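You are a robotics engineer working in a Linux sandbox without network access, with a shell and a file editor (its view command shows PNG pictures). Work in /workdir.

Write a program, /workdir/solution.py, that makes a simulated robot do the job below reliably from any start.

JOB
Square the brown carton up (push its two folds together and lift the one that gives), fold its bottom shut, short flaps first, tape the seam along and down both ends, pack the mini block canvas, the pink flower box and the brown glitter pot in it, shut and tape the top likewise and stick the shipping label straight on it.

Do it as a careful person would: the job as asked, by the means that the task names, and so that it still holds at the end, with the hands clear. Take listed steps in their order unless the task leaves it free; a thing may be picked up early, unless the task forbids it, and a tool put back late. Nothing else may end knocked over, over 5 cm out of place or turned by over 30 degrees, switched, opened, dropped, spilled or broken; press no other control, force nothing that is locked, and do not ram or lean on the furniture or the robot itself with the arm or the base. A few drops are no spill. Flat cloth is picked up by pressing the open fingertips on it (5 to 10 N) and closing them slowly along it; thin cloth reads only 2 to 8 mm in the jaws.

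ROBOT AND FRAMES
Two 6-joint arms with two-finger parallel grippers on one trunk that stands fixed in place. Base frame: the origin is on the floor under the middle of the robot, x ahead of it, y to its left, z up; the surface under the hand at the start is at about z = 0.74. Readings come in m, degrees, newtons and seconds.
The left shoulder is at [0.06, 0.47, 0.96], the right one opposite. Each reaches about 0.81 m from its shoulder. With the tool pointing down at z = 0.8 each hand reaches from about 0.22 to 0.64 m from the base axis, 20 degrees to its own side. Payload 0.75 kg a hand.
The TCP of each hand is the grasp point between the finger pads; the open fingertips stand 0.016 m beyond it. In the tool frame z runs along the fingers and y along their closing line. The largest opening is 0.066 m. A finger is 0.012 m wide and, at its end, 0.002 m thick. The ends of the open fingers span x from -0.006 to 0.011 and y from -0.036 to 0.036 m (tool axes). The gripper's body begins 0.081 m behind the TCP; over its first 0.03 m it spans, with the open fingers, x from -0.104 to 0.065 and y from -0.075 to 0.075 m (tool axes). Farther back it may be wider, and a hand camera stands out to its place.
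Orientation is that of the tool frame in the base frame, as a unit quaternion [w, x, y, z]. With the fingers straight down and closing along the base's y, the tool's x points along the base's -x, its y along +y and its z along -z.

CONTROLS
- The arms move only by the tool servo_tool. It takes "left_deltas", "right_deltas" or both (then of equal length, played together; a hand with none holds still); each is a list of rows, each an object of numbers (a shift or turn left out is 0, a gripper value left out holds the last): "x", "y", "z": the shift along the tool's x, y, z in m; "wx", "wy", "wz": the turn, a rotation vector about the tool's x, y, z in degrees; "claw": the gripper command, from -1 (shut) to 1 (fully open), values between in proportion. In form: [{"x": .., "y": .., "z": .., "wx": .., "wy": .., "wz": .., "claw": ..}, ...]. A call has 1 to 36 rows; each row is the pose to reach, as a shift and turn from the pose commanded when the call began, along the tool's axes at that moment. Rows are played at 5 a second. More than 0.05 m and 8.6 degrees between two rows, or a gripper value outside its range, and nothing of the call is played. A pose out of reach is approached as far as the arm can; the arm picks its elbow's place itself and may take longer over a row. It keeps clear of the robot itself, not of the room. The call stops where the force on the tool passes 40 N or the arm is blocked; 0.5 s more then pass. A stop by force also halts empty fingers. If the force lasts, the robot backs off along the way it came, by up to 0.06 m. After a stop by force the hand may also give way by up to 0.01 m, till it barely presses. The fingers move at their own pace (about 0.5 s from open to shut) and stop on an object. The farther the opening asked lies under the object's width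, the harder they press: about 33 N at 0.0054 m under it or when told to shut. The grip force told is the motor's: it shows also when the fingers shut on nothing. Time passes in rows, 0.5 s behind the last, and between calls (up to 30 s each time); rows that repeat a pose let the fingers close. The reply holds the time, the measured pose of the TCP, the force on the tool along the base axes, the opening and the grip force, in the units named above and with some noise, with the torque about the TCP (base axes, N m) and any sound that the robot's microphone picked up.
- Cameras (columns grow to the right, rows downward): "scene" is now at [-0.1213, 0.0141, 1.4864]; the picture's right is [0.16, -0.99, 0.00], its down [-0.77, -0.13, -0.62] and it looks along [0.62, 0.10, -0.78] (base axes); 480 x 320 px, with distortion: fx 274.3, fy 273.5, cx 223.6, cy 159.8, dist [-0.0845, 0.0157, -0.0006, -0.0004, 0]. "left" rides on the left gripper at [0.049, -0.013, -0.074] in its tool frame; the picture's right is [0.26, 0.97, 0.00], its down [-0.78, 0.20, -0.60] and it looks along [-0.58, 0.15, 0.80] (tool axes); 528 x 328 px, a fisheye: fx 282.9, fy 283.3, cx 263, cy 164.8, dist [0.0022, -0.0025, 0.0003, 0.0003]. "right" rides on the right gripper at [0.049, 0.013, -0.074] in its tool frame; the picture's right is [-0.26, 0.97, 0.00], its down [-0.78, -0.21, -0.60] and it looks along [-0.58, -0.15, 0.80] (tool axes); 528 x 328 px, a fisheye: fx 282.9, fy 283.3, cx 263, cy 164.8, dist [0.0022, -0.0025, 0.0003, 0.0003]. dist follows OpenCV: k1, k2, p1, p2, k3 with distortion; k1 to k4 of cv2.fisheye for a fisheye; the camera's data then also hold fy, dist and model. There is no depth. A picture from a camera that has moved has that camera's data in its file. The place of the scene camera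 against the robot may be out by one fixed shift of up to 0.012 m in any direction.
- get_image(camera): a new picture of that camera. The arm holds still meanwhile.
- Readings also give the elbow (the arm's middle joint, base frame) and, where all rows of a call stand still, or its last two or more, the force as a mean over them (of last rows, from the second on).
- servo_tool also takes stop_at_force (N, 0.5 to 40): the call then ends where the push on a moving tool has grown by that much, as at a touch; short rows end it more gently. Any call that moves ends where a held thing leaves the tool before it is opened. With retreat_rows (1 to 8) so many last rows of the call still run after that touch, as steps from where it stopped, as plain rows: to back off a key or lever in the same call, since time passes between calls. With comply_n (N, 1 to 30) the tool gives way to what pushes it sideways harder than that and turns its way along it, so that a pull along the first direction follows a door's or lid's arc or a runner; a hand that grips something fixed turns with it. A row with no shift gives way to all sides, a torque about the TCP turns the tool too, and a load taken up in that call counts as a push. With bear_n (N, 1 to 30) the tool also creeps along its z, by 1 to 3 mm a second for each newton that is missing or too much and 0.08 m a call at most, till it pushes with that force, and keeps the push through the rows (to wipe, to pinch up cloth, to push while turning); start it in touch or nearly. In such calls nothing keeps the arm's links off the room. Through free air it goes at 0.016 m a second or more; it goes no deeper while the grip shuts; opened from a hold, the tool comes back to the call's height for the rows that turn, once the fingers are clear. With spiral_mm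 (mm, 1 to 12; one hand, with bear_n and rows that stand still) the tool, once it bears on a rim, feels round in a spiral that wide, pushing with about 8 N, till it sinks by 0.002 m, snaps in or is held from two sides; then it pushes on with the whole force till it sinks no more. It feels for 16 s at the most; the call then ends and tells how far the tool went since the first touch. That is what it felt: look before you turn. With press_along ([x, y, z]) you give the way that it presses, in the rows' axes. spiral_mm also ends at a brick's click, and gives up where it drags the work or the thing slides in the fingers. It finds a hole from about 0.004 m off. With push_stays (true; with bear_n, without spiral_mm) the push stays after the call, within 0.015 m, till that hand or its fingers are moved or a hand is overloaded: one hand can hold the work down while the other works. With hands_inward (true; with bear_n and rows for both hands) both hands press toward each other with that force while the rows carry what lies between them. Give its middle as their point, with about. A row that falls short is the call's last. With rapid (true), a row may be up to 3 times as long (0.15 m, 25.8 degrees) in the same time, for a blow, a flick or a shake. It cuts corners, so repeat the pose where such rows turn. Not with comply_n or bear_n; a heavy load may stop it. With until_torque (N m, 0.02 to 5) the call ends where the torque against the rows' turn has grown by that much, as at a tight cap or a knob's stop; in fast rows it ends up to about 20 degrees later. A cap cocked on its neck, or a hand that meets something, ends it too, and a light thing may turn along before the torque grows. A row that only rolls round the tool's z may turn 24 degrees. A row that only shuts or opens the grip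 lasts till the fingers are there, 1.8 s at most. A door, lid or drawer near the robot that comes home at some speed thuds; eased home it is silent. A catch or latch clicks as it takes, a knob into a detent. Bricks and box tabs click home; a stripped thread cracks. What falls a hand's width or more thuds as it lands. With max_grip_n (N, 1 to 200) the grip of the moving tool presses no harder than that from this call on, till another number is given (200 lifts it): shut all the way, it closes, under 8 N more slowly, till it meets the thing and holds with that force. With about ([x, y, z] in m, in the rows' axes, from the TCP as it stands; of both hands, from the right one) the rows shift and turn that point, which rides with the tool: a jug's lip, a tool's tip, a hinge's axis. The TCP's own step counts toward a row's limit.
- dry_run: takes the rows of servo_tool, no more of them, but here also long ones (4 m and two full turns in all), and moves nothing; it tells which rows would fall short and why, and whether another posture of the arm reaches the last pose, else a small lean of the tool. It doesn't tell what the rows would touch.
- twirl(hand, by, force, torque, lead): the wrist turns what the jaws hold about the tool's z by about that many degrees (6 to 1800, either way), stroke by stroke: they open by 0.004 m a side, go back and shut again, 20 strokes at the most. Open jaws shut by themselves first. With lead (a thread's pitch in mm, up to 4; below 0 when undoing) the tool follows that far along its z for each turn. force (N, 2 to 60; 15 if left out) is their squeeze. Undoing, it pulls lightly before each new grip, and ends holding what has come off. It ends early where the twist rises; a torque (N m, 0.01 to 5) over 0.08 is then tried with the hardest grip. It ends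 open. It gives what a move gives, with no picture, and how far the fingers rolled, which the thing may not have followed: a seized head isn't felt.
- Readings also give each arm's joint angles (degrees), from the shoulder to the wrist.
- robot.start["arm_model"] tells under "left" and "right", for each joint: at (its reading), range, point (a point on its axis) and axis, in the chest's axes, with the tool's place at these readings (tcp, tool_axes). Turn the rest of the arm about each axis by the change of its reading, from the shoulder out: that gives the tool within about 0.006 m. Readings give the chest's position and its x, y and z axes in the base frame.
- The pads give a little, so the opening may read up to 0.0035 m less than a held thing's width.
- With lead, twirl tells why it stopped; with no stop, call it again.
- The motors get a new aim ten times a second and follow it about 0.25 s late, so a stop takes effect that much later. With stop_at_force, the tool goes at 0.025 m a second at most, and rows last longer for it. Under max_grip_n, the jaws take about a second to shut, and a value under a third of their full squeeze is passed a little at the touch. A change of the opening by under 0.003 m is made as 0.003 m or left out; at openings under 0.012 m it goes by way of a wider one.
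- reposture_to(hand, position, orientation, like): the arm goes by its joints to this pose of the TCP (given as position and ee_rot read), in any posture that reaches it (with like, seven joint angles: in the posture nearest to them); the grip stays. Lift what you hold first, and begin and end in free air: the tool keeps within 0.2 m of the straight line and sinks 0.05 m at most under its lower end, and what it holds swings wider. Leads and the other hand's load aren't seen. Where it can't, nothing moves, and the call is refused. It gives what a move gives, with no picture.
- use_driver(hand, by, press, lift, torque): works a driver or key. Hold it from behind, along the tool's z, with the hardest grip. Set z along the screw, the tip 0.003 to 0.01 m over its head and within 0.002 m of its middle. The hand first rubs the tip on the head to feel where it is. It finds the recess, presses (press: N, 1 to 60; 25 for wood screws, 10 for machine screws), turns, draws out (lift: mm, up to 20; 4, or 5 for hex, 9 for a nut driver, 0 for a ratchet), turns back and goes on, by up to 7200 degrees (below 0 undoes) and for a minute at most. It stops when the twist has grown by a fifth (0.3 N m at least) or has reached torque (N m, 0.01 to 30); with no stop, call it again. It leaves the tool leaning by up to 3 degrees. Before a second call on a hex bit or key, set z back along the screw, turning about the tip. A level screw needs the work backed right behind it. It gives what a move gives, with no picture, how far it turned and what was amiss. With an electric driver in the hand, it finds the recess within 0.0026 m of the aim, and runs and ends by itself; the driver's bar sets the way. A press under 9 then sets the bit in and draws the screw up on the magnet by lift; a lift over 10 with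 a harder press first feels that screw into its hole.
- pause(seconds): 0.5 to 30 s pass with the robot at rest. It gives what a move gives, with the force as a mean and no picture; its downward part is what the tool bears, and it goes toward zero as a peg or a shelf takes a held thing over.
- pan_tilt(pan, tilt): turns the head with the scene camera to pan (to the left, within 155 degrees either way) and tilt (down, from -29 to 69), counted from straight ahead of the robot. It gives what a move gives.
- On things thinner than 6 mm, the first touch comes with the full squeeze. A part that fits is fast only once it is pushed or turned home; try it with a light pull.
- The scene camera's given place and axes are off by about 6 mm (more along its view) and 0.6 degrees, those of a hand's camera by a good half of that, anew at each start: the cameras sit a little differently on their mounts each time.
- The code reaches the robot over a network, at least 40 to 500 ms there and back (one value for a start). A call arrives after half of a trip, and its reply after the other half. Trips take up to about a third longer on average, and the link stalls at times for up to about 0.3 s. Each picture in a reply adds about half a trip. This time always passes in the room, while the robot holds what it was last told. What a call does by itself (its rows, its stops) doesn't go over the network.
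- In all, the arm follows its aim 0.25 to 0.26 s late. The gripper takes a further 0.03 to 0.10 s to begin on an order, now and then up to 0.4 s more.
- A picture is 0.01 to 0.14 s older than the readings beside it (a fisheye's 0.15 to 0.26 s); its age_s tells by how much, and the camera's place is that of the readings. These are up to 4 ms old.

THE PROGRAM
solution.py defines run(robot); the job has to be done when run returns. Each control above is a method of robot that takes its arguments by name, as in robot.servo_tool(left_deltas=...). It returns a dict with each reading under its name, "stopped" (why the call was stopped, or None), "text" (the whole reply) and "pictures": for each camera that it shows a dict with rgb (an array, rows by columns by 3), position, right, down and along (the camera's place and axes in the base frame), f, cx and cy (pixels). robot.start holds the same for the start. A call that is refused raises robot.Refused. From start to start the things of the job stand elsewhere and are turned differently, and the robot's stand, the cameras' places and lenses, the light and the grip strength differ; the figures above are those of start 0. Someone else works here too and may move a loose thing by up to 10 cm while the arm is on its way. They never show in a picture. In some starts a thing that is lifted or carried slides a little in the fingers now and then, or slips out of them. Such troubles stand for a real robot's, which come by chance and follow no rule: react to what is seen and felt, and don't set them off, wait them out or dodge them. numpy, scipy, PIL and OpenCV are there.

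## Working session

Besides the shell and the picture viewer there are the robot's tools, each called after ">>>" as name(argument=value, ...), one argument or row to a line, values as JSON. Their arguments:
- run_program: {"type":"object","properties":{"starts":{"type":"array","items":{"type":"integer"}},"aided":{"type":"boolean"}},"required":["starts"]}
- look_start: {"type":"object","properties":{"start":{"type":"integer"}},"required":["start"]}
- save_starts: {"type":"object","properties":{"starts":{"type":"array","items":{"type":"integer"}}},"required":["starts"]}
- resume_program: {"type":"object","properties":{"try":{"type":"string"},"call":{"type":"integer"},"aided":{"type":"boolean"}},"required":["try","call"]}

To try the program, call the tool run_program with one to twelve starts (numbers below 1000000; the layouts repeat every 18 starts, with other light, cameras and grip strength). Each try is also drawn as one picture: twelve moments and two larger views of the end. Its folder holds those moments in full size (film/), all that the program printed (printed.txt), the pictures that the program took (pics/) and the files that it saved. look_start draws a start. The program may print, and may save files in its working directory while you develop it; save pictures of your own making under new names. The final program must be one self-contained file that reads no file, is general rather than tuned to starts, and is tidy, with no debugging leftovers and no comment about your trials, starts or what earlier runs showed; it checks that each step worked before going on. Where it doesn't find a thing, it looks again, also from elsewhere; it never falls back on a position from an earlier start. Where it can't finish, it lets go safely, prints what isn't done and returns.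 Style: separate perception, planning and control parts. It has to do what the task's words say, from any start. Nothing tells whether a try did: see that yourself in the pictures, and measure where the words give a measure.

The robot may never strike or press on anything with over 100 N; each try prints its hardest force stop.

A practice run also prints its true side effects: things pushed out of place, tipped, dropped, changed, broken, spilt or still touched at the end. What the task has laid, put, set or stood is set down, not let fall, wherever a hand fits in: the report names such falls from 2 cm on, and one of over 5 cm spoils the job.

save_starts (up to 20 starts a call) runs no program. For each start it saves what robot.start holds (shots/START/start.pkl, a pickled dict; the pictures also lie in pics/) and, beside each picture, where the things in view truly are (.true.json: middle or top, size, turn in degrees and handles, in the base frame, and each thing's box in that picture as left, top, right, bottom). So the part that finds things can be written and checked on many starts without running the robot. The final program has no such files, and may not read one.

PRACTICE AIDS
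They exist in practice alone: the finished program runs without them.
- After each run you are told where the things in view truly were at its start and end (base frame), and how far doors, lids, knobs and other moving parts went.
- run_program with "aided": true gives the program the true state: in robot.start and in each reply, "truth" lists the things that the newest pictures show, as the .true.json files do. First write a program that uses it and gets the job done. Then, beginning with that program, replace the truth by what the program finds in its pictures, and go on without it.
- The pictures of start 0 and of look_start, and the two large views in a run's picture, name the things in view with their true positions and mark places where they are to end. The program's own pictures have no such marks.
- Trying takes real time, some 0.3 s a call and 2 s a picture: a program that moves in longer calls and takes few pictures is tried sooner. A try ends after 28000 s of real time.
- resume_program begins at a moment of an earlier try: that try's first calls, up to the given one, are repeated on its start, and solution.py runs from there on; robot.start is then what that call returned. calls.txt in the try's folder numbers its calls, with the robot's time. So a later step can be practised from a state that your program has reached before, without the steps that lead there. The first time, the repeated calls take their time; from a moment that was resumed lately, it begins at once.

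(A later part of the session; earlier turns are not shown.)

```bash
cd /workdir && cat src/bot.py src/route.py; cat dev/x2.py; cat runs/085_start0/log.txt | cut -c1-200 | tail -40
```

```text
# ======================================================================================
# Control
# ======================================================================================

class Bot:
    """Moves the hands through true poses in the base frame, making up for the give, sag and friction of the joints."""
    GIVE = vec(0.8, 0.29, 0.3, 1.0, 1.3, 5.4)  # degrees for each N m
    SAG = vec(0, 0.156, 0.12, 0.6, 0.45, 0)
    FRICTION = vec(0.17, 0.08, 0.33, 0.15, 0.17, 0.12)  # degrees
    LOADED_FRICTION = vec(0, 0.1, 0, 0, 0, 0)

    def __init__(self, robot):
        self.robot = robot
        self.now = dict(robot.start)
        self.plain = {hand: Arm(hand) for hand in HANDS}  # the arms as the robot takes them to be
        self.arms = dict(self.plain)
        self.heard = ""
        self.command, self.goal, self.slide, self.push, self.burden = {}, {}, {}, {}, {}
        for hand in HANDS:
            self.bear(hand)
            self.resync(hand)

    def bear(self, hand, weight=0.0, centre=ZERO, contact=ZERO):
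        """Tells what the hand holds: its weight, its centre and the point that pushes (tool axes)."""
        self.burden[hand] = weight, centre, contact

    def readings(self, hand):
        """The joint readings, made finer by the reading of the tool's pose."""
        near = vec(*self.now[hand + "_joint angles"])[[0, 1, 3, 4, 5, 6]]
        w, x, y, z = self.now[hand + "_ee_rot"]
        q = self.plain[hand].ik(vec(*self.now[hand + "_position"]), Rotation.from_quat([x, y, z, w]).as_matrix(), near)
        return q if np.abs(q - near).max() < 0.5 else near

    def where(self, hand):
        return Pose(*self.arms[hand].fk(self.readings(hand) + self.arms[hand].offset))

    def posture(self, hand):
        """The true joint angles that the arm aims at."""
        return self.goal[hand] + self.arms[hand].offset

    def aim(self, hand):
        return Pose(*self.arms[hand].fk(self.posture(hand)), None, self.push[hand])

    def gap(self, hand):
        return self.now[hand + "_finger_gap"]

    def listen(self):
        """What was heard since the last time of asking."""
        heard, self.heard = self.heard, ""
        return heard

    def resync(self, hand):
        """Works out the commanded joint angles from the readings and the load on the motors."""
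        arm, q = self.arms[hand], self.readings(hand)
        _, _, points, axes = arm.chain(q)
        load = np.r_[np.cross(axes, points[3] - points)[:3] @ self.now[hand + "_ft_force"],
                     axes[3:] @ self.now[hand + "_ft_torque"]]
        self.command[hand] = q - self.GIVE * load - self.SAG * arm.weight(q)
        self.goal[hand], self.slide[hand], self.push[hand] = q, np.zeros(6), ZERO

    def commands(self, hand, rows):
        """For each row: the joint command, its goal, the way that the joints slide and the push."""
        arm, last, slide, out = self.arms[hand], self.goal[hand], self.slide[hand], []
        held, centre, contact = self.burden[hand]
        for q, _, push in rows:
            q = q - arm.offset
            p, R, points, axes = arm.chain(q)
            effort = np.cross(axes, p + R @ contact - points) @ push + np.cross(axes, p + R @ centre - points) @ Z * held
            weight = arm.weight(q)
            slide, last = np.clip(slide + (q - last) / 0.2, -1, 1), q
            friction = slide * (self.FRICTION + self.LOADED_FRICTION * abs(weight))
            out.append((q - self.SAG * weight + self.GIVE * effort + friction, q, slide, push))
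        return out

    def call(self, name, **arguments):
        try:
            reply = getattr(self.robot, name)(**arguments)
        except self.robot.Refused as refusal:
            raise Trouble(f"the robot refused {name}: {refusal}") from refusal
        self.heard += "".join(line for line in reply["text"].splitlines() if line.startswith("heard"))
        self.now.update(reply)

    def picture(self, camera):
        self.call("get_image", camera=camera)
        return View(self.now["pictures"][camera], self.readings(camera) if camera in HANDS else None)

    @staticmethod
    def delta(origin, pose, gap):
        values = np.r_[origin[1].T @ (pose[0] - origin[0]), np.degrees(rotvec(origin[1].T @ pose[1]))]
        row = dict(zip(("x", "y", "z", "wx", "wy", "wz"), map(float, values)))
        return row if gap is None else dict(row, claw=float(np.clip(2 * gap / OPEN - 1, -1, 1)))

    def play(self, rows, lenient=False, **options):
        """rows: for each hand a list of (true joint angles, gap, push). Returns why it stopped, or None.

        If lenient, it goes on when something springs out of the fingers.
        """
        commands = {hand: self.commands(hand, r) for hand, r in rows.items()}
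        poses = {hand: [self.plain[hand].fk(c[0]) for c in commands[hand]] for hand in rows}
        total, i, escapes = max(map(len, rows.values())), 0, 0
        while i < total:
            origin = {hand: self.plain[hand].fk(self.command[hand]) for hand in rows}
            deltas, served, j = {hand: [] for hand in rows}, [], i
            while j < total and len(served) < 30:
                if j > i and any(angle_between(origin[hand][1], poses[hand][j][1]) > 115 for hand in rows):
                    break
                legs = {hand: (poses[hand][j - 1] if j > i else origin[hand], poses[hand][j]) for hand in rows}
                n = max(pieces(a, b, 0.049, 8.4) for a, b in legs.values())
                for hand, (a, b) in legs.items():
                    deltas[hand] += [self.delta(origin[hand], between(a, b, (k + 1) / n), rows[hand][j][1]) for k in range(n)]
                served += [j] * n
                j += 1
            self.call("servo_tool", **{hand + "_deltas": d for hand, d in deltas.items()}, **options)
            why = self.now["stopped"] or ("a row fell short" if "out of reach" in self.now["text"] else None)
            if why:
                for hand in HANDS if self.now["stopped"] else rows:
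                    self.resync(hand)
                escape = re.search(r"row (\d+).*left the tool", why)
                if not (lenient and escape and escapes < 12):
                    return why
                i, escapes = min(served[int(escape[1]) - 1] + 1, total - 1), escapes + 1
                continue
            for hand in rows:
                self.command[hand], self.goal[hand], self.slide[hand], self.push[hand] = commands[hand][j - 1]
            i = j
        return None

    def move(self, step=0.027, turn=6.0, hold=0, lenient=False, **ways):
        """ways: for each hand a pose or a list of poses, joined by straight lines; the hands keep in step."""
        ways = {hand: [self.aim(hand)] + (way if isinstance(way, list) else [way]) for hand, way in ways.items()}
        rows = {hand: [] for hand in ways}
        last = {hand: self.posture(hand) for hand in ways}
        for k in range(1, max(map(len, ways.values()))):
            n = max(max(pieces(w[k - 1], w[k], step, turn), math.ceil(np.linalg.norm(w[k].push - w[k - 1].push) / 3))
                    for w in ways.values())
            t, dt = 0.0, 1 / n
            while t < 1 - 1e-6:
                u = min(t + dt, 1.0)
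                q = {hand: self.arms[hand].ik(*between(w[k - 1], w[k], u), last[hand]) for hand, w in ways.items()}
                if max(np.abs(q[hand] - last[hand]).max() for hand in ways) > 10 and dt > 0.1 / n:
                    dt /= 2
                    continue
                for hand, w in ways.items():
                    if self.arms[hand].margin(q[hand]) < min(-2, self.arms[hand].margin(last[hand]) - 0.1):
                        raise Trouble(f"the {hand} hand does not reach {np.round(w[k].p, 2)}")
                    rows[hand].append((q[hand], w[k].gap, w[k - 1].push * (1 - u) + w[k].push * u))
                last, t, dt = q, u, min(2 * dt, 1 / n)
        return self.play({hand: r + r[-1:] * hold for hand, r in rows.items()}, lenient)

    def shift(self, hand, *offsets, **pace):
        return self.move(**{hand: [shifted(self.aim(hand), by) for by in offsets]}, **pace)

    def grip(self, hand, gap, rows=3, force=200):
        return self.play({hand: [(self.posture(hand), gap, self.push[hand])] * rows}, max_grip_n=force)

    def travel(self, hand, stops, gap, pace=1.0, hold=2):
        """Goes by the joints through the given postures."""
        stops = [self.posture(hand)] + list(stops)
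        rows = []
        for start, end in zip(stops, stops[1:]):
            line = joint_line(start, end)
            poses = [self.arms[hand].fk(q) for q in line]
            cost = [max(0.01, np.linalg.norm(b[0] - a[0]) / 0.04, np.abs(dq).max() / 8, angle_between(a[1], b[1]) / 7.5)
                    for a, b, dq in zip(poses, poses[1:], np.diff(line, axis=0))]
            spent = np.r_[0, np.cumsum(cost)] / pace
            for mark in np.linspace(0, spent[-1], math.ceil(spent[-1]) + 1)[1:]:
                rows.append((vec(*(np.interp(mark, spent, angles) for angles in line.T)), gap, ZERO))
        why = self.play({hand: rows + rows[-1:] * hold})
        miss = self.readings(hand) - self.goal[hand]
        if not why and np.abs(miss).max() < 3:  # in free air a miss shows that the command is not quite the one reckoned
            self.command[hand] = self.command[hand] + 0.3 * miss
        return why

    def swing_to(self, hand, q):
        """Has the robot itself take the arm to a posture, for where rows cannot lead it."""
        read = q - self.arms[hand].offset
        p, R = self.plain[hand].fk(read)
        x, y, z, w = Rotation.from_matrix(R).as_quat()
        self.call("reposture_to", hand=hand, position=p.tolist(), orientation=[w, x, y, z],
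                  like=np.insert(read, 2, 0).tolist())
        self.resync(hand)
# ======================================================================================
# Planning: reach, clearance and routes
# ======================================================================================

PALM = np.vstack([Block.spanning(low, high).points(0.026) for low, high in (
    ((-0.023, -0.075, -0.10), (0.023, 0.075, -0.075)),  # rail
    ((0.038, -0.025, -0.095), (0.063, 0.025, -0.072)),  # camera
    ((-0.12, -0.026, -0.14), (-0.065, 0.026, -0.095)),  # bracket
    ((-0.04, -0.026, -0.2), (0.02, 0.026, -0.125)))])  # body
FINGER = np.array([(0.0065, 0.001, 0.015), (-0.003, 0.001, 0.015), (0.002, 0.008, 0.0), (0.002, 0.014, -0.018),
                   (0.014, 0.004, -0.018), (-0.015, 0.004, -0.018), (0, 0.023, -0.04), (0.03, 0.01, -0.055),
                   (-0.031, 0.01, -0.058), (0, 0.038, -0.057)])
HOME = {"left": Pose(vec(0.30, 0.30, 1.0), tool(-25, 20)), "right": Pose(vec(0.32, -0.50, 1.02), tool(0, 20))}

# The joint angles along a way, how far they stay inside their ranges (degrees) and how far the arm stays off things (m).
Track = namedtuple("Track", "joints margin clearance")

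# A plan is a list of legs: for each hand that moves its poses, which the hands pass in step; and how fast.
Leg = namedtuple("Leg", "ways pace")


def leg(left=None, right=None, **pace):
    return Leg({hand: way if isinstance(way, list) else [way] for hand, way in zip(HANDS, (left, right)) if way}, pace)


def both(way_of, **pace):
    return leg(way_of("left"), way_of("right"), **pace)


def joined(plan):
    ways = {hand: [pose for part in plan for pose in part.ways.get(hand, [])] for hand in HANDS}
    return {hand: poses for hand, poses in ways.items() if poses}


def looking(hand, eye, target, roll=0.0):
    """The pose in which the hand's camera is at eye and has the target just beyond the fingertips."""
    d = unit(target - eye)
    sight = unit(vec(-0.42, 0.14 * SIDE[hand], 0.9))
    R = tool(bearing(d), math.degrees(math.acos(-d[2])), roll) @ rot(np.cross(sight, Z), math.degrees(math.acos(sight[2])))
    return tip_at(eye, R, (0.049, -0.013 * SIDE[hand], -0.074), OPEN)


def joint_line(start, end, count=41):
    """A line between two postures on which the forearm rolls only while the wrist is bent."""
    t = np.linspace(0, 1, count)
    line = start + (end - start) * t[:, None]
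    if np.abs(line[:, 4]).max() < 20 and abs(end[3] - start[3]) > 10:
        line[:, 4] += np.copysign(25, line[count // 2, 4]) * np.sin(np.pi * t)
    rolled = np.cumsum(np.clip(np.abs(line[:, 4]) - 6, 0.01, 20) * (t > 0))
    lag = (rolled / rolled[-1] - t) * (end[3] - start[3])
    line[:, 3] += lag
    line[:, 5] = np.clip(line[:, 5] - lag, -172, 172)
    line[[0, -1]] = start, end
    return line


class Planner:
    """Knows what stands where, and judges ways for the hands by their reach and their clearance."""

    def __init__(self, arms):
        self.arms = arms
        self.load = {hand: np.zeros((0, 3)) for hand in HANDS}
        self.things = {"table": [Block.spanning((0, -2, 0), (2, 2, TABLE))],
                       "platform": [Block.spanning((-1, -2, 0), (0.2, 2, 0.83))]}

    def blocks(self, ignore=()):
        return [block for name, blocks in self.things.items() if name not in ignore for block in blocks]

    def room(self, points, ignore=()):
        return min(block.distance(points).min() for block in self.blocks(ignore))

    def body(self, hand, q, gap):
        """Points of the hand, its load and the forearm, and how thick they are there."""
        p, R, joints, _ = self.arms[hand].chain(q)
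        finger = FINGER + Y * gap / 2
        points = p + np.vstack([PALM, finger, finger * (1, -1, 1), self.load[hand]]) @ R.T
        forearm = np.linspace(joints[3], joints[2], 8)
        return np.vstack([points, forearm]), np.r_[np.zeros(len(points)), np.full(8, 0.035)]

    def clearance(self, hand, line, gaps, ignore=(), other=None):
        """How near the arm comes to things, and to the other arm if its body is given, along a line of postures."""
        bodies = [self.body(hand, q, gap) for q, gap in zip(line, np.broadcast_to(gaps, len(line)))]
        points, thick = np.vstack([b[0] for b in bodies]), np.concatenate([b[1] for b in bodies])
        least = min((block.distance(points) - thick).min() for block in self.blocks(ignore))
        if other is not None:
            least = min(least, (cdist(points, other[0]) - thick[:, None] - other[1]).min() - 0.012)
        return least

    def track(self, hand, poses, now=None, ignore=None):
        """The better posture for passing through the poses; things are minded, but for the ignored, if any are named."""
        arm, tracks = self.arms[hand], []
        gap, places, gaps = OPEN, [], []
        for a, b in zip(poses[:1] + poses, poses):
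            gap, n = gap if b.gap is None else b.gap, pieces(a, b, 0.02, 5)
            places += [between(a, b, (k + 1) / n) for k in range(n)]
            gaps += [gap] * n
        first = arm.ik(*places[0])
        for q in (first, arm.flipped(first)):
            line, margin = [], 1e3
            for place in places:
                last, q = q, arm.ik(*place, q)
                margin = min(margin, arm.margin(q), 45 - np.abs(q - last).max())
                line.append(q)
            tracks.append(Track(line, margin, 1.0))
        best = max(tracks, key=lambda t: min(t.margin, 12) - 0.03 * abs(t.joints[0][3])
                   - (0 if now is None else 0.01 * np.abs(t.joints[0] - now).max()))
        if ignore is None or best.margin < 0:
            return best
        return best._replace(clearance=self.clearance(hand, best.joints, gaps, ignore))

    def worth(self, plan, ignore=(), floor=-np.inf):
        """1 for a plan with room to spare; below 0 for one that is out of reach or runs into something."""
        value = 1.0
        for hand, poses in joined(plan).items():
            track = self.track(hand, poses, ignore=ignore)
            value = min(value, (track.margin - 2) / 10, (track.margin - 2) / 3, track.clearance / 0.012)
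            if value <= floor:
                break
        return value

    def best(self, options, make, ignore=()):
        """Of the options (cost, arguments for make), the one whose plan is worth most: its worth and its arguments."""
        chosen, top = None, -np.inf
        for cost, *arguments in sorted(options, key=lambda option: option[0]):
            if 1 - cost <= top + 0.05:
                break
            value = self.worth(make(*arguments), ignore, top + cost)
            if value - cost > top:
                chosen, top = (value, arguments), value - cost
        return chosen

    def route(self, hand, start, end, gap, other):
        """Postures to pass on the way between two others, so as to keep off things and off the other arm."""
        arm = self.arms[hand]

        def beside(q):
            p, R = arm.fk(q)
            near = [arm.ik(p + by, R, q) for by in (Z * 0.07, Z * 0.04 - R[:, 2] * 0.08, Z * 0.15, Z * 0.12 - R[:, 2] * 0.12)]
            return [[]] + [[v] for v in near if arm.margin(v) > 3 and np.abs(v - q).max() < 70]

        def leg(a, b):
            key = a.tobytes() + b.tobytes()
            if key not in known:
                known[key] = self.clearance(hand, joint_line(a, b, 21), gap, other=other)
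            return known[key]

        known, chosen, top = {}, None, -np.inf
        home = arm.ik(*HOME[hand][:2])
        high = arm.ik(HOME[hand].p + Z * 0.12, HOME[hand].R)
        wanted = min(0.025, self.clearance(hand, [start, end], gap, other=other) - 0.002)
        for middle, first, last in itertools.product(([], [home], [high]), beside(start), beside(end)):
            stops = [start] + first + middle + last + [end]
            least = np.inf
            for a, b in zip(stops, stops[1:]):
                least = min(least, leg(a, b))
                if least <= top:
                    break
            if least > top:
                chosen, top = stops[1:], least
            if top >= wanted:
                break
        return chosen
def run(robot):
    j=start(robot)
    j.note(CARTON,Carton.resting(vec(.405,-.199,0),119,'bottom',90,{(1,'short'):0,(1,'long'):0,(-1,'short'):95,(-1,'long'):90}))
    j.carry_gun(vec(.003,0,1)); j.bot.grip('right',0.0,1)
    j.shot('scene'); j.shot('left')
    for place in [(0.14,-0.06,50),(0.155,-0.05,50),(0.17,-0.02,60),(0.17,0.04,70),(0.11,0.1,70),(0.05,0.1,70),(-0.12,0.06,65)]:
        j.roll([place],0.01); j.shot('scene')
    j.back_off("left", Z * 0.025 + j.carton.along * 0.02); j.park(); j.is_taped()
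   roll [ 0.14 -0.06 50.  ] -> [129.   2. -61.] [ -2. -12.  -5.] 
   roll [ 0.155 -0.05  50.   ] -> [145.   3. -50.] [ -2. -14.  -6.] 
   roll [ 0.17 -0.02 60.  ] -> [159.   2. -26.] [  0.   4. -10.] 
   roll [ 0.17  0.04 70.  ] -> [162.   4.  36.] [-0.  6. -8.] 
   roll [ 0.11  0.1  70.  ] -> [103.   5.  95.] [  0.   3. -10.] 
   roll [ 0.05  0.1  70.  ] -> [ 43.   4. 100.] [ 6. 13.  4.]  snap
   roll [-0.12  0.06 65.  ] -> [-127.    2.   60.] [10.  7.  1.] 
   !! call 20 STOP short
```

```bash
cd /workdir; cat src/things.py
```

```text
# ======================================================================================
# The things of the job
# ======================================================================================

LENGTH, WIDTH, HEIGHT, FLAP, BOARD = 0.22, 0.16, 0.111, 0.08, 0.0035
END = LENGTH / 2 + BOARD  # from the carton's middle to the outside of an end wall
FLANK = WIDTH / 2 + BOARD
LID = HEIGHT / 2 + BOARD  # ... to the outside of its shut flaps
LEGS = HEIGHT / 2 + FLAP  # ... to the edge of its open long flaps
SHORT_HINGE, LONG_HINGE = HEIGHT / 2 - BOARD, HEIGHT / 2
CORNERS = np.array(list(itertools.product((-1.0, 1.0), repeat=3)))


def corners(block):
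    return block.centre + CORNERS * block.half @ block.axes.T


def disc(centre, radius, count=20):
    turns = np.linspace(0, 2 * np.pi, count, endpoint=False)
    return centre + radius * np.column_stack([np.cos(turns), np.sin(turns), 0 * turns])


def cylinder(x, y, radius, low, high):
    return np.vstack([disc(vec(x, y, low), radius), disc(vec(x, y, high), radius)])


class Placed(namedtuple("Placed", "p yaw")):
    """Where a thing stands and how it is turned."""

    @property
    def R(self):
        return rot(Z, self.yaw)

    def at(self, points):
        return self.p + np.asarray(points, float) @ self.R.T

    def nudged(self, x):
        return Placed(self.p + vec(x[0], x[1], 0), self.yaw + x[2])


class Carton(namedtuple("Carton", "p axes angle flaps")):
    """The carton as a tube with flaps.

    Its axes point to the left end wall, to the back wall and to the top. The angle is that between
    the front wall and the left one: nearly 0 when it is flat. Flaps maps (end, kind) to the degrees
    that a pair is folded in, with end 1 for the top and -1 for the bottom.
    """
    colour = "card"

    @classmethod
    def resting(cls, p, yaw, up, angle=90.0, flaps=None):
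        """On the table, with the back wall up (up: "back" or "front") or an end up ("top" or "bottom")."""
        flaps = flaps or {(end, kind): 0.0 for end in (1, -1) for kind in ("short", "long")}
        a = heading(yaw)
        n = {"back": Z, "front": -Z, "top": np.cross(Z, a), "bottom": np.cross(a, Z)}[up]
        down = {"top": -1, "bottom": 1}.get(up)
        rise = WIDTH / 2 * sin(angle) + BOARD if down is None else LID if flaps[down, "long"] > 45 else LEGS
        return cls(at_height(p, TABLE + rise), np.column_stack([a, n, np.cross(a, n)]), angle, flaps)

    @property
    def along(self):
        return self.axes[:, 0]

    @property
    def yaw(self):
        return bearing(self.along)

    @property
    def up(self):
        """Which of its sides is up."""
        n, u = self.axes[2, 1:]
        return ("back" if n > 0 else "front") if abs(n) > abs(u) else ("top" if u > 0 else "bottom")

    @property
    def upper(self):
        return 1 if self.up == "top" else -1

    def folded(self, kind, degrees):
        return self._replace(flaps={**self.flaps, (self.upper, kind): degrees})

    def nudged(self, x):
        """Shifted by x[:2], turned by x[2] and with its angle changed by x[3], if that is given."""
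        return Carton.resting(self.p + vec(x[0], x[1], 0), self.yaw + x[2], self.up,
                              self.angle + (x[3] if len(x) > 3 else 0), self.flaps)

    def at(self, s, n, z):
        """A point of the standing carton: along its seam, across it away from the robot, and above its middle."""
        return self.p + self.along * s + np.cross(self.along, Z) * n + Z * z

    def walls(self):
        """For each wall: its kind, its middle, its direction, its outward normal and its length."""
        a, n, _ = self.axes.T
        slant, out = n * sin(self.angle) - a * cos(self.angle), a * sin(self.angle) + n * cos(self.angle)
        for s in (1, -1):
            yield "long", self.p + slant * s * WIDTH / 2 + n * s * BOARD / 2, a, n * s, LENGTH
            yield "short", self.p + a * s * LENGTH / 2 + out * s * BOARD / 2, slant, out * s, WIDTH

    def panels(self):
        u, blocks = self.axes[:, 2], []
        for kind, middle, way, out, length in self.walls():
            hinge = LONG_HINGE if kind == "long" else SHORT_HINGE
            blocks.append(Block(middle, np.column_stack([way, out, u]), vec(length / 2 + BOARD / 2, BOARD / 2, hinge)))
            for end in (1, -1):
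                fold = self.flaps[end, kind]
                reach, face = u * end * cos(fold) - out * sin(fold), out * cos(fold) + u * end * sin(fold)
                blocks.append(Block(middle + u * end * hinge + reach * FLAP / 2, np.column_stack([way, face, reach]),
                                    vec(length / 2 - 0.003, BOARD / 2, FLAP / 2)))
        return blocks

    def solids(self):
        return [corners(block) for block in self.panels()]

    def blocks(self):
        local = (np.vstack(self.solids()) - self.p) @ self.axes
        return [Block.spanning(local.min(0), local.max(0)).placed(self.p, self.axes)]


class Flat(Placed):
    """The flat carton, by the middle of its outline on the table; its x axis points to the left fold."""
    FOLD, CREASE, HIGH, LOW = (LENGTH + WIDTH) / 2, (LENGTH - WIDTH) / 2, 0.0128, 0.0073
    colour = "card"

    def nudged(self, x):
        return Flat(*super().nudged(x))

    def solids(self):
        def sheet(near, far, half, heights):
            return self.at([(x, y, z) for x, top in zip((near, far), heights) for y in (-half, half) for z in (top - BOARD, top)])
        wall, flap, legs = self.FOLD + 0.0005, self.FOLD - 0.0026, LEGS + 0.0008
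        level, sloping = (self.HIGH, self.HIGH), (self.HIGH, self.LOW)
        return [sheet(-flap, self.CREASE, legs, level), sheet(-wall, self.CREASE, LONG_HINGE, level),
                sheet(self.CREASE, flap, legs - BOARD, sloping), sheet(self.CREASE, wall, SHORT_HINGE, sloping),
                sheet(-self.CREASE, flap, legs, (BOARD, BOARD))]

    def creases(self):
        """The ends of the lines that show on its upper side."""
        lines = [((self.CREASE, -0.13, self.HIGH - 0.0005), (self.CREASE, 0.13, self.HIGH - 0.0005))]
        for s in (1, -1):
            lines.append(((-self.FOLD, s * LONG_HINGE, self.HIGH), (self.CREASE, s * LONG_HINGE, self.HIGH)))
            lines.append(((self.CREASE, s * SHORT_HINGE, self.HIGH), (self.FOLD, s * SHORT_HINGE, self.LOW)))
        return self.at(lines)

    def blocks(self):
        return [Block.spanning((-self.FOLD, -LEGS, 0), (self.FOLD, LEGS, self.HIGH)).placed(self.p, self.R)]


def tilted(flat, degrees):
    """The flat carton with its right fold raised, if it does not give."""
    fold, R = flat.at((Flat.FOLD, 0, 0)), rot(heading(flat.yaw + 90), degrees)
    carton = Carton.resting(flat.p, flat.yaw, "back", 2)
    return carton._replace(p=fold + R @ (carton.p - fold), axes=R @ carton.axes)


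class Item(namedtuple("Item", "p yaw name")):
    """One of the things to be packed, with its length along yaw."""
    SIZES = {"mini block canvas": (0.0795, 0.0555, 0.0255), "pink flower box": (0.0895, 0.052, 0.0335),
             "brown glitter pot": (0.0515, 0.0515, 0.04)}

    @property
    def colour(self):
        return dict(zip(self.SIZES, ("teal", "pink", "orange")))[self.name]

    @property
    def size(self):
        return vec(*self.SIZES[self.name])

    @property
    def round(self):
        return self.name.endswith("pot")

    def nudged(self, x):
        return self._replace(p=self.p + vec(x[0], x[1], 0), yaw=self.yaw + x[2])

    def blocks(self):
        return [Block(self.p + Z * self.size[2] / 2, rot(Z, self.yaw), self.size / 2)]

    def solids(self):
        """What shows its colour: all of a block, the lid of the pot."""
        length, _, height = self.size
        return [self.p + cylinder(0, 0, length / 2, height - 0.0135, height)] if self.round else [corners(self.blocks()[0])]


class Gun(namedtuple("Gun", "p R")):
    """The tape gun by its middle. Its x axis runs from the handle to the roller; z is up when it lies on the table."""
    LYING = TABLE + 0.029
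    HANDLE = Block.spanning((-0.151, -0.029, -0.0145), (-0.023, -0.0078, 0.0135))
    HUB, ROLL = disc(vec(0.0365, 0.008, 0.0245), 0.038), cylinder(0.036, 0.007, 0.053, -0.025, 0.025)
    ROLLER, GRIP, CENTRE = vec(0.14, -0.051, 0), vec(-0.04, -0.0184, -0.0085), vec(0.03, -0.005, 0)
    BLOCKS = (HANDLE, Block.spanning((-0.017, -0.025, -0.029), (0.089, 0.039, 0.026)),
              Block.spanning((0.004, -0.046, -0.029), (0.068, 0.06, 0.026)),
              Block.spanning((0.07, -0.064, -0.029), (0.153, -0.015, 0.026)))
    WEIGHT = 4.0
    LEAN = 35  # of the fingers on its handle, so that the handle's tail rests against the hand's camera
    colour = "red"

    @classmethod
    def lying(cls, p, yaw):
        return cls(at_height(p, cls.LYING), rot(Z, yaw))

    @property
    def yaw(self):
        return bearing(self.R[:, 0])

    def at(self, points):
        return self.p + points @ self.R.T

    def nudged(self, x):
        return Gun(self.p + vec(x[0], x[1], 0), rot(Z, x[2]) @ self.R)

    @classmethod
    def held(cls, slide=0.0, droop=0.0, turn=0.0):
        """In the frame of the hand that holds it, after it has slid forwards, sunk with its nose and turned."""
        R = tool(0, cls.LEAN + droop).T @ rot(Z, turn)
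        return cls(R @ (X * slide - cls.GRIP), R)

    def placed(self, p, R):
        return Gun(p + R @ self.p, R @ self.R)

    def solids(self):
        """Its red parts."""
        return [self.at(corners(self.HANDLE)), self.at(self.HUB)]

    def blocks(self):
        return [block.placed(self.p, self.R) for block in self.BLOCKS]


class Label(Placed):
    """The shipping label by its middle; its length runs along yaw, away from the end that stands off its feeder."""
    HALF, FED = vec(0.057, 0.038, 0), TABLE + 0.075
    colour = "white"

    def nudged(self, x):
        return Label(*super().nudged(x))

    def solids(self):
        return [self.at(CORNERS[::2] * self.HALF)]

    def blocks(self):
        """Its feeder."""
        return [Block.spanning((-0.034, -0.06, -0.075), (0.086, 0.06, 0)).placed(self.p, self.R)]


class Leaflet(Placed):
    """The board with the instructions, by the middle of its foot; it leans back along yaw."""
    HALF, HIGH, BACK = 0.21, 0.265, 0.095
    colour = "board"

    def nudged(self, x):
        return Leaflet(*super().nudged(x))

    def solids(self):
        return [self.at([(x, y, z) for x, z in ((0, 0), (self.BACK, self.HIGH)) for y in (-self.HALF, self.HALF)])]

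    def blocks(self):
        slope = math.degrees(math.atan2(self.BACK, self.HIGH))
        board = Block.spanning((0, -self.HALF, 0), (0.1, self.HALF, self.HIGH / cos(slope)))
        return [board.placed(self.p, self.R @ rot(Y, slope))]
```

```bash
cd /workdir && cat dev/dbg.py; ls runs/085_start0/pics runs/085_start0/film; cat mont.py
```

```text
import pickle, builtins, time, traceback, base64, zlib
np.set_printoptions(precision=3, suppress=True, linewidth=220)
_LOG = open("log.txt", "w")
def log(*a):
    builtins.print(*a, file=_LOG, flush=True)
class Rec:
    """wraps the robot, records all replies"""
    def __init__(self, robot):
        self.r = robot; self.start = robot.start; self.Refused = robot.Refused
        self.f = open("rec.pkl", "wb"); self.n = 0; self.T = {t['name']: t for t in robot.start.get('truth') or []}; self.last={}
        pickle.dump(("start", {}, robot.start), self.f)
    def __getattr__(self, name):
        fn = getattr(self.r, name)
        def call(**k):
            out = fn(**k); self.n += 1
            if name=='get_image': self.last={t['name']: t for t in out.get('truth') or []}
            self.T.update({t['name']: t for t in out.get('truth') or []})
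            o = dict(out)
            if name != 'get_image': o.pop('pictures', None)
            pickle.dump((name, {a: v for a, v in k.items() if 'deltas' not in a}, o), self.f); self.f.flush()
            if out.get('stopped') or 'out of reach' in out['text']: log('   !! call', self.n, 'STOP', (out.get('stopped') or 'short')[:110])
            return out
        return call
    def note(self, *a):
        pickle.dump(("note", {}, a), self.f); self.f.flush()
def st(b, tag="", hands=HANDS):
    s = f"   [{tag}] t={b.now['time']:.0f} n={b.robot.n}"
    for h in hands:
        p, R = b.where(h)[:2]; a = b.aim(h)
        s += f" | {h[0]} {p} e{np.round((p-a[0])*1000)} r{angle_between(R,a[1]):.1f} F{np.round(b.now[h+'_ft_force'])} g{b.gap(h)}"
    log(s, b.heard)
LOCAL={'':(0,-.08175,0),' back wall':(0,.08175,0),' left wall':(.11175,0,0),' right wall':(-.11175,0,0)}
PIV={}
for e,u in (('bottom',-1),('top',1)):
    PIV.update({f' front {e} flap':(0,-.08175,u*.0555),f' back {e} flap':(0,.08175,u*.0555),f' left {e} flap':(.11175,0,u*.052),f' right {e} flap':(-.11175,0,u*.052)})
def truebox(T):
    A,B=[],[]; s=''
    for n,t in sorted(T.items()):
        k=n.replace('brown carton','')
        if k in LOCAL: A.append(LOCAL[k]); B.append(t['centre'])
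        if k in PIV and 'pivot' in t: A.append(PIV[k]); B.append(t['pivot'])
        if 'now' in t and abs(t['now'])>6: s+=f" {''.join(w[0] if w!='bottom' else 'B' for w in k.split())}={t['now']:.0f}"
    if len(A)<3: return None,None,s
    A,B=np.array(A),np.array(B)
    M=Rotation.align_vectors(B-B.mean(0),A-A.mean(0))[0].as_matrix()
    return B.mean(0)-M@A.mean(0),M,s
def against(T,name,a):
    t=T.get({GUN:'red tape gun',LEAFLET:'carton leaflet'}.get(name,name)); s=''
    if isinstance(a,Carton):
        c,M,s=truebox(T)
        if c is None: return s
        yaw=bearing(M[:,0]); s=f' tilt{angle_between(rot(Z,wrap(a.yaw-yaw))@M,a.axes):.0f}'+s
    elif not t: return ''
    elif isinstance(a,Flat): c,yaw=np.array(t['centre'])+.08*heading(t['yaw']),t['yaw']+180; c[2]=TABLE
    else:
        c,yaw=np.array(t['centre']),t['yaw']+(0 if name==GUN else 90)
        if name in ITEMS: c[2]=t['foot_top_z'][0]
        if name==LEAFLET: c=at_height(c-heading(yaw)*.0965,TABLE)
    return f" err{np.round((a.p-c)*1000)} {0 if getattr(a,'round',0) else wrap(a.yaw-yaw,180):.0f}"+s
_locate=locate
def locate(shot,thing,*a,**k):
    out=_locate(shot,thing,*a,**k); locate.last=(thing,out,shot.view.fisheye); return out
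_best_hug=best_hug
def best_hug(pl,c,up):
    t0=time.time(); v,a=_best_hug(pl,c,up); log('   hug',round(v,2),a[0].p[:2],round(a[0].yaw),a[1:],f'{time.time()-t0:.0f}s'); return v,a
class Dev(Job):
    loud=False
    def spot(self,name,shot,*a,**k):
        out=super().spot(name,shot,*a,**k); old,(t,sc),fe=locate.last; self.bot.robot.note('spot',name,type(old).__name__,tuple(old),tuple(t),sc)
        log(f"   see n={self.bot.robot.n} {name[-6:]}{'*' if fe else ''} {t.p[:2]} {t.yaw:.0f} s{sc:.2f}"+against(self.bot.robot.last,name,t)+('' if out else ' MISS'))
        return out
    def true_held(self):
        P=self.bot.where('right'); g=self.bot.robot.last.get('red tape gun')
        if not g: return None
        c=P.R.T@(g['centre']-P.p); d=P.R.T@(np.array(g['centre'])-g['handles'][0])
        return Gun(c,tool(0,math.degrees(math.atan2(d[2],-d[0]))).T)
    def look_at_gun(self):
        ok=super().look_at_gun(); a=self.true_held()
        if a: self.bot.robot.note('held',tuple(a),tuple(self.bot.where('right'))[:2])
        log('   gun slip',np.round(self.slip*(1000,1,1)),a and f"true lean {math.degrees(math.atan2(a.R[2,0],-a.R[0,0]))-35:.0f} {np.round((a.R.T@a.p+Gun.GRIP)*1000)}"); return ok
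    def sure(self,a,b):
        v=super().sure(a,b); log(f'   sure {v:.2f}',truebox(self.bot.robot.last)[2]); return v
    def recognise(self,*c):
        super().recognise(*c); t=self.carton; log(f"   recognised n={self.bot.robot.n} {getattr(t,'up','flat')} {t.p[:2]} {t.yaw:.0f} a{getattr(t,'angle',0):.0f}"+against(self.bot.robot.last,CARTON,t))
    def is_taped(self):
        v=super().is_taped(); log('   tape',*[np.round(f*100).astype(int) for f in self.found]); return v
    def roll(self,places,*a):
        h=super().roll(places,*a); P=self.bot.where('right'); c=self.carton; r=P.p+P.R@Gun.held(*self.slip).at(Gun.ROLLER)-c.at(0,0,LID)
        log('   roll',np.round(places[-1],3),'->',np.round(vec(r@c.along,r@np.cross(c.along,Z),r[2])*1000),np.round(self.bot.now['right_ft_force']),h.replace('heard: ',' ')); return h
    def follow(self,plan,**k):
        for i,l in enumerate(plan):
            super().follow([l],**k)
            if self.loud: st(self.bot,f'leg{i}',list(l.ways))
    def choose(self,options,make,ignore=()):
        options=list(options)
        t0=time.time(); v,a=self.planner.best(options,make,ignore); log('   choose',round(v,2),[x.p[:2].tolist()+[round(x.yaw)] if hasattr(x,'yaw') else x for x in a],f'{time.time()-t0:.0f}s')
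        return super().choose([(0,*a)],make,ignore)
    def peek(self,tag='',cam='scene'):
        self.bot.picture(cam); c,M,s=truebox(self.bot.robot.last); log('   peek',tag,c,s)
    def save(self,tag):
        d={k:v for k,v in vars(self).items() if k not in('bot','planner') and not callable(v)}
        def enc(v): return {k:enc(x) for k,x in v.items()} if isinstance(v,dict) else [enc(x) for x in v] if isinstance(v,list) else ('@',type(v).__name__,tuple(v)) if hasattr(v,'_fields') else v
        pickle.dump(dict(n=self.bot.robot.n+BASE,vars=enc(d),obst=list(self.planner.things),arms={h:np.r_[a.offset,a.shoulder-Arm(h).shoulder,a.mount] for h,a in self.bot.arms.items()}),open(f'state_{tag}.pkl','wb'))
    def restore(self,blob):
        S=pickle.loads(zlib.decompress(base64.b64decode(blob)))
        def dec(v): return {k:dec(x) for k,x in v.items()} if isinstance(v,dict) else [dec(x) for x in v] if isinstance(v,list) else globals()[v[1]](*v[2]) if isinstance(v,tuple) and v and isinstance(v[0],str) and v[0]=='@' else v
        vars(self).update(dec(S['vars'])); self.bot.arms.update({h:Arm(h,e) for h,e in S['arms'].items()})
        for n,t in self.things.items():
            if n in S['obst']: self.note(n,t)
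    def steps(self,*names):
        for n in names:
            n,*arg=n.split(':'); tag=n+''.join('_'+a.split()[-1] for a in arg); tag+='2'*(tag in self.save.__func__.__dict__); self.save.__func__.__dict__[tag]=1
            self.save(tag); log(f"== {tag} t={self.bot.now['time']:.0f} n={self.bot.robot.n}")
            try: getattr(self,n)(*arg)
            except Trouble as e: log('TROUBLE',e); print('TROUBLE',n,e); return
            except Exception: log(traceback.format_exc()); print('CRASH',n); return
        self.save('end'); log(f"== end t={self.bot.now['time']:.0f} n={self.bot.robot.n}")
BASE=0; BLOB=None
def start(robot):
    j=Dev(Rec(robot))
    if BLOB: j.restore(BLOB)
    return j
ALL=['look_round','make_room','square','turn_up:bottom','fold_short_flaps','fold_long_flaps','tape','turn_up:top']+['pack:'+n for n in ITEMS]+['fold_short_flaps','fold_long_flaps','tape','take_label','stick_label']
runs/085_start0/film:
00_0s.png
01_28s.png
02_57s.png
03_94s.png
04_120s.png
05_152s.png
06_196s.png
07_249s.png
08_312s.png
09_410s.png
10_419s.png
11_436s.png

runs/085_start0/pics:
263_scene.json
263_scene.png
264_left.json
264_left.png
266_scene.json
266_scene.png
268_scene.json
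268_scene.png
270_scene.json
270_scene.png
272_scene.json
272_scene.png
274_scene.json
274_scene.png
276_scene.json
276_scene.png
278_scene.json
278_scene.png
import sys,cv2,numpy as np
# mont.py out cols scale files...
out=sys.argv[1]; cols=int(sys.argv[2]); sc=float(sys.argv[3]); fs=sys.argv[4:]
ims=[]
for f in fs:
    im=cv2.imread(f); im=cv2.resize(im,None,fx=sc,fy=sc,interpolation=cv2.INTER_CUBIC if sc>1 else cv2.INTER_AREA)
    cv2.putText(im,f.split('/')[-1][:-4],(4,14),0,0.5,(0,0,255),1); ims.append(im)
H=max(i.shape[0] for i in ims); W=max(i.shape[1] for i in ims)
rows=(len(ims)+cols-1)//cols
M=np.zeros((H*rows,W*cols,3),np.uint8)
for k,i in enumerate(ims): M[k//cols*H:k//cols*H+i.shape[0],k%cols*W:k%cols*W+i.shape[1]]=i
cv2.imwrite(out,M)
```

```bash
cd /workdir && grep -n "roll" runs/084_start0/log.txt | cut -c1-120; echo; grep -n "roll" runs/080_start0/log.txt | cut -c1-120; echo;  grep -n "roll" runs/080_start2/log.txt | cut -c1-120 | tail -12
```

```text
67:   roll [-0.15  -0.053 76.   ] -> [-148.    1.  -52.] [-0. -2.  2.] 
69:   roll [-0.126 -0.053 76.     6.   ] -> [-120.    1.  -54.] [-1. -9. -5.] 
70:   roll [-0.05   0.012 68.     2.    -7.   ] -> [-46.  -1.  10.] [-3. -7.  2.]  rip, rip, rip rip
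71:   roll [ 0.085  0.012 50.     2.    -6.   ] -> [93. -0.  8.] [ -1. -12.   0.]  rip, rip, rip, rip
73:   roll [ 0.135 -0.008 30.   ] -> [134.  -3.  -9.] [ -0. -19.  -6.]  rip
74:   roll [ 0.126 -0.064 28.    -4.5   -1.   ] -> [120.  -6. -66.] [-2.  4.  0.] 
75:   roll [ 0.126 -0.064 36.    -5.   ] -> [116.  -4. -63.] [-0. 24. -7.] 
76:   roll [ 0.126 -0.064 42.    -6.   ] -> [110.  -4. -59.] [-0. 24. -6.] 
77:   roll [ 0.126 -0.064 48.    -7.   ] -> [112.  -5. -54.] [-2. 24. -3.] 
78:   roll [ 0.126 -0.064 52.    -8.   ] -> [100.  -4. -53.] [-1. 21. -2.] 
79:   roll [ 0.126 -0.064 56.    -9.   ] -> [101.  -5. -51.] [-3. 21. -1.] 

66:   roll [-0.15  -0.053 76.   ] -> [-147.    5.  -47.] [-1.  1.  0.] 
68:   roll [-0.126 -0.053 76.     6.   ] -> [-123.    2.  -53.] [ 5. -6. -6.] 
69:   roll [-0.05   0.012 68.     2.    -7.   ] -> [-43.  -1.  11.] [-3. -7.  1.]  rip, rip, rip, rip rip
70:   roll [ 0.085  0.012 50.     2.    -6.   ] -> [95. -1. 10.] [ -1. -12.  -1.]  rip, rip, rip, rip
72:   roll [ 0.135 -0.008 30.   ] -> [135.  -2.  -6.] [ -1. -20.  -5.]  rip
73:   roll [ 0.126 -0.064 28.    -4.5   -1.   ] -> [125.  -5. -61.] [-1.  6.  0.]  rip, rip
74:   roll [ 0.126 -0.064 36.    -4.5  ] -> [122.  -4. -60.] [-1. 21. -8.] 
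75:   roll [ 0.126 -0.064 42.    -4.5  ] -> [121.  -3. -61.] [ 0. 22. -6.] 
76:   roll [ 0.126 -0.064 48.    -4.5  ] -> [120.  -4. -58.] [ 0. 23. -6.]  snap
77:   roll [-0.12  0.06 65.  ] -> [-118.    2.   60.] [8. 8. 2.] 

76:   roll [-0.15  -0.053 76.   ] -> [-149.    4.  -48.] [-0.  1.  0.] 
78:   roll [-0.126 -0.053 76.     6.   ] -> [-117.    4.  -51.] [-1. -8. -7.] 
79:   roll [-0.05   0.012 68.     2.    -7.   ] -> [-46.   0.  10.] [-3. -8. -1.]  rip, rip, rip rip
80:   roll [ 0.085  0.012 50.     2.    -6.   ] -> [93. -1.  8.] [ -1. -11.  -1.]  rip, rip, rip, rip
82:   roll [ 0.135 -0.008 30.   ] -> [134.  -1.  -7.] [  1. -18.  -6.]  rip
83:   roll [ 0.126 -0.064 28.    -4.5   -1.   ] -> [118.  -4. -61.] [-2.  5. -1.]  rip
84:   roll [ 0.126 -0.064 36.    -4.5  ] -> [114.  -3. -60.] [-1. 22. -8.] 
85:   roll [ 0.126 -0.064 42.    -4.5  ] -> [112.  -3. -59.] [-1. 21. -6.] 
86:   roll [ 0.126 -0.064 48.    -4.5  ] -> [112.  -2. -56.] [-1. 20. -5.] 
87:   roll [ 0.126 -0.064 54.    -4.5  ] -> [117.  -1. -55.] [-1. 19. -2.] 
88:   roll [ 0.126 -0.064 60.    -4.5  ] -> [122.  -2. -53.] [-2. 20. -0.] 
```

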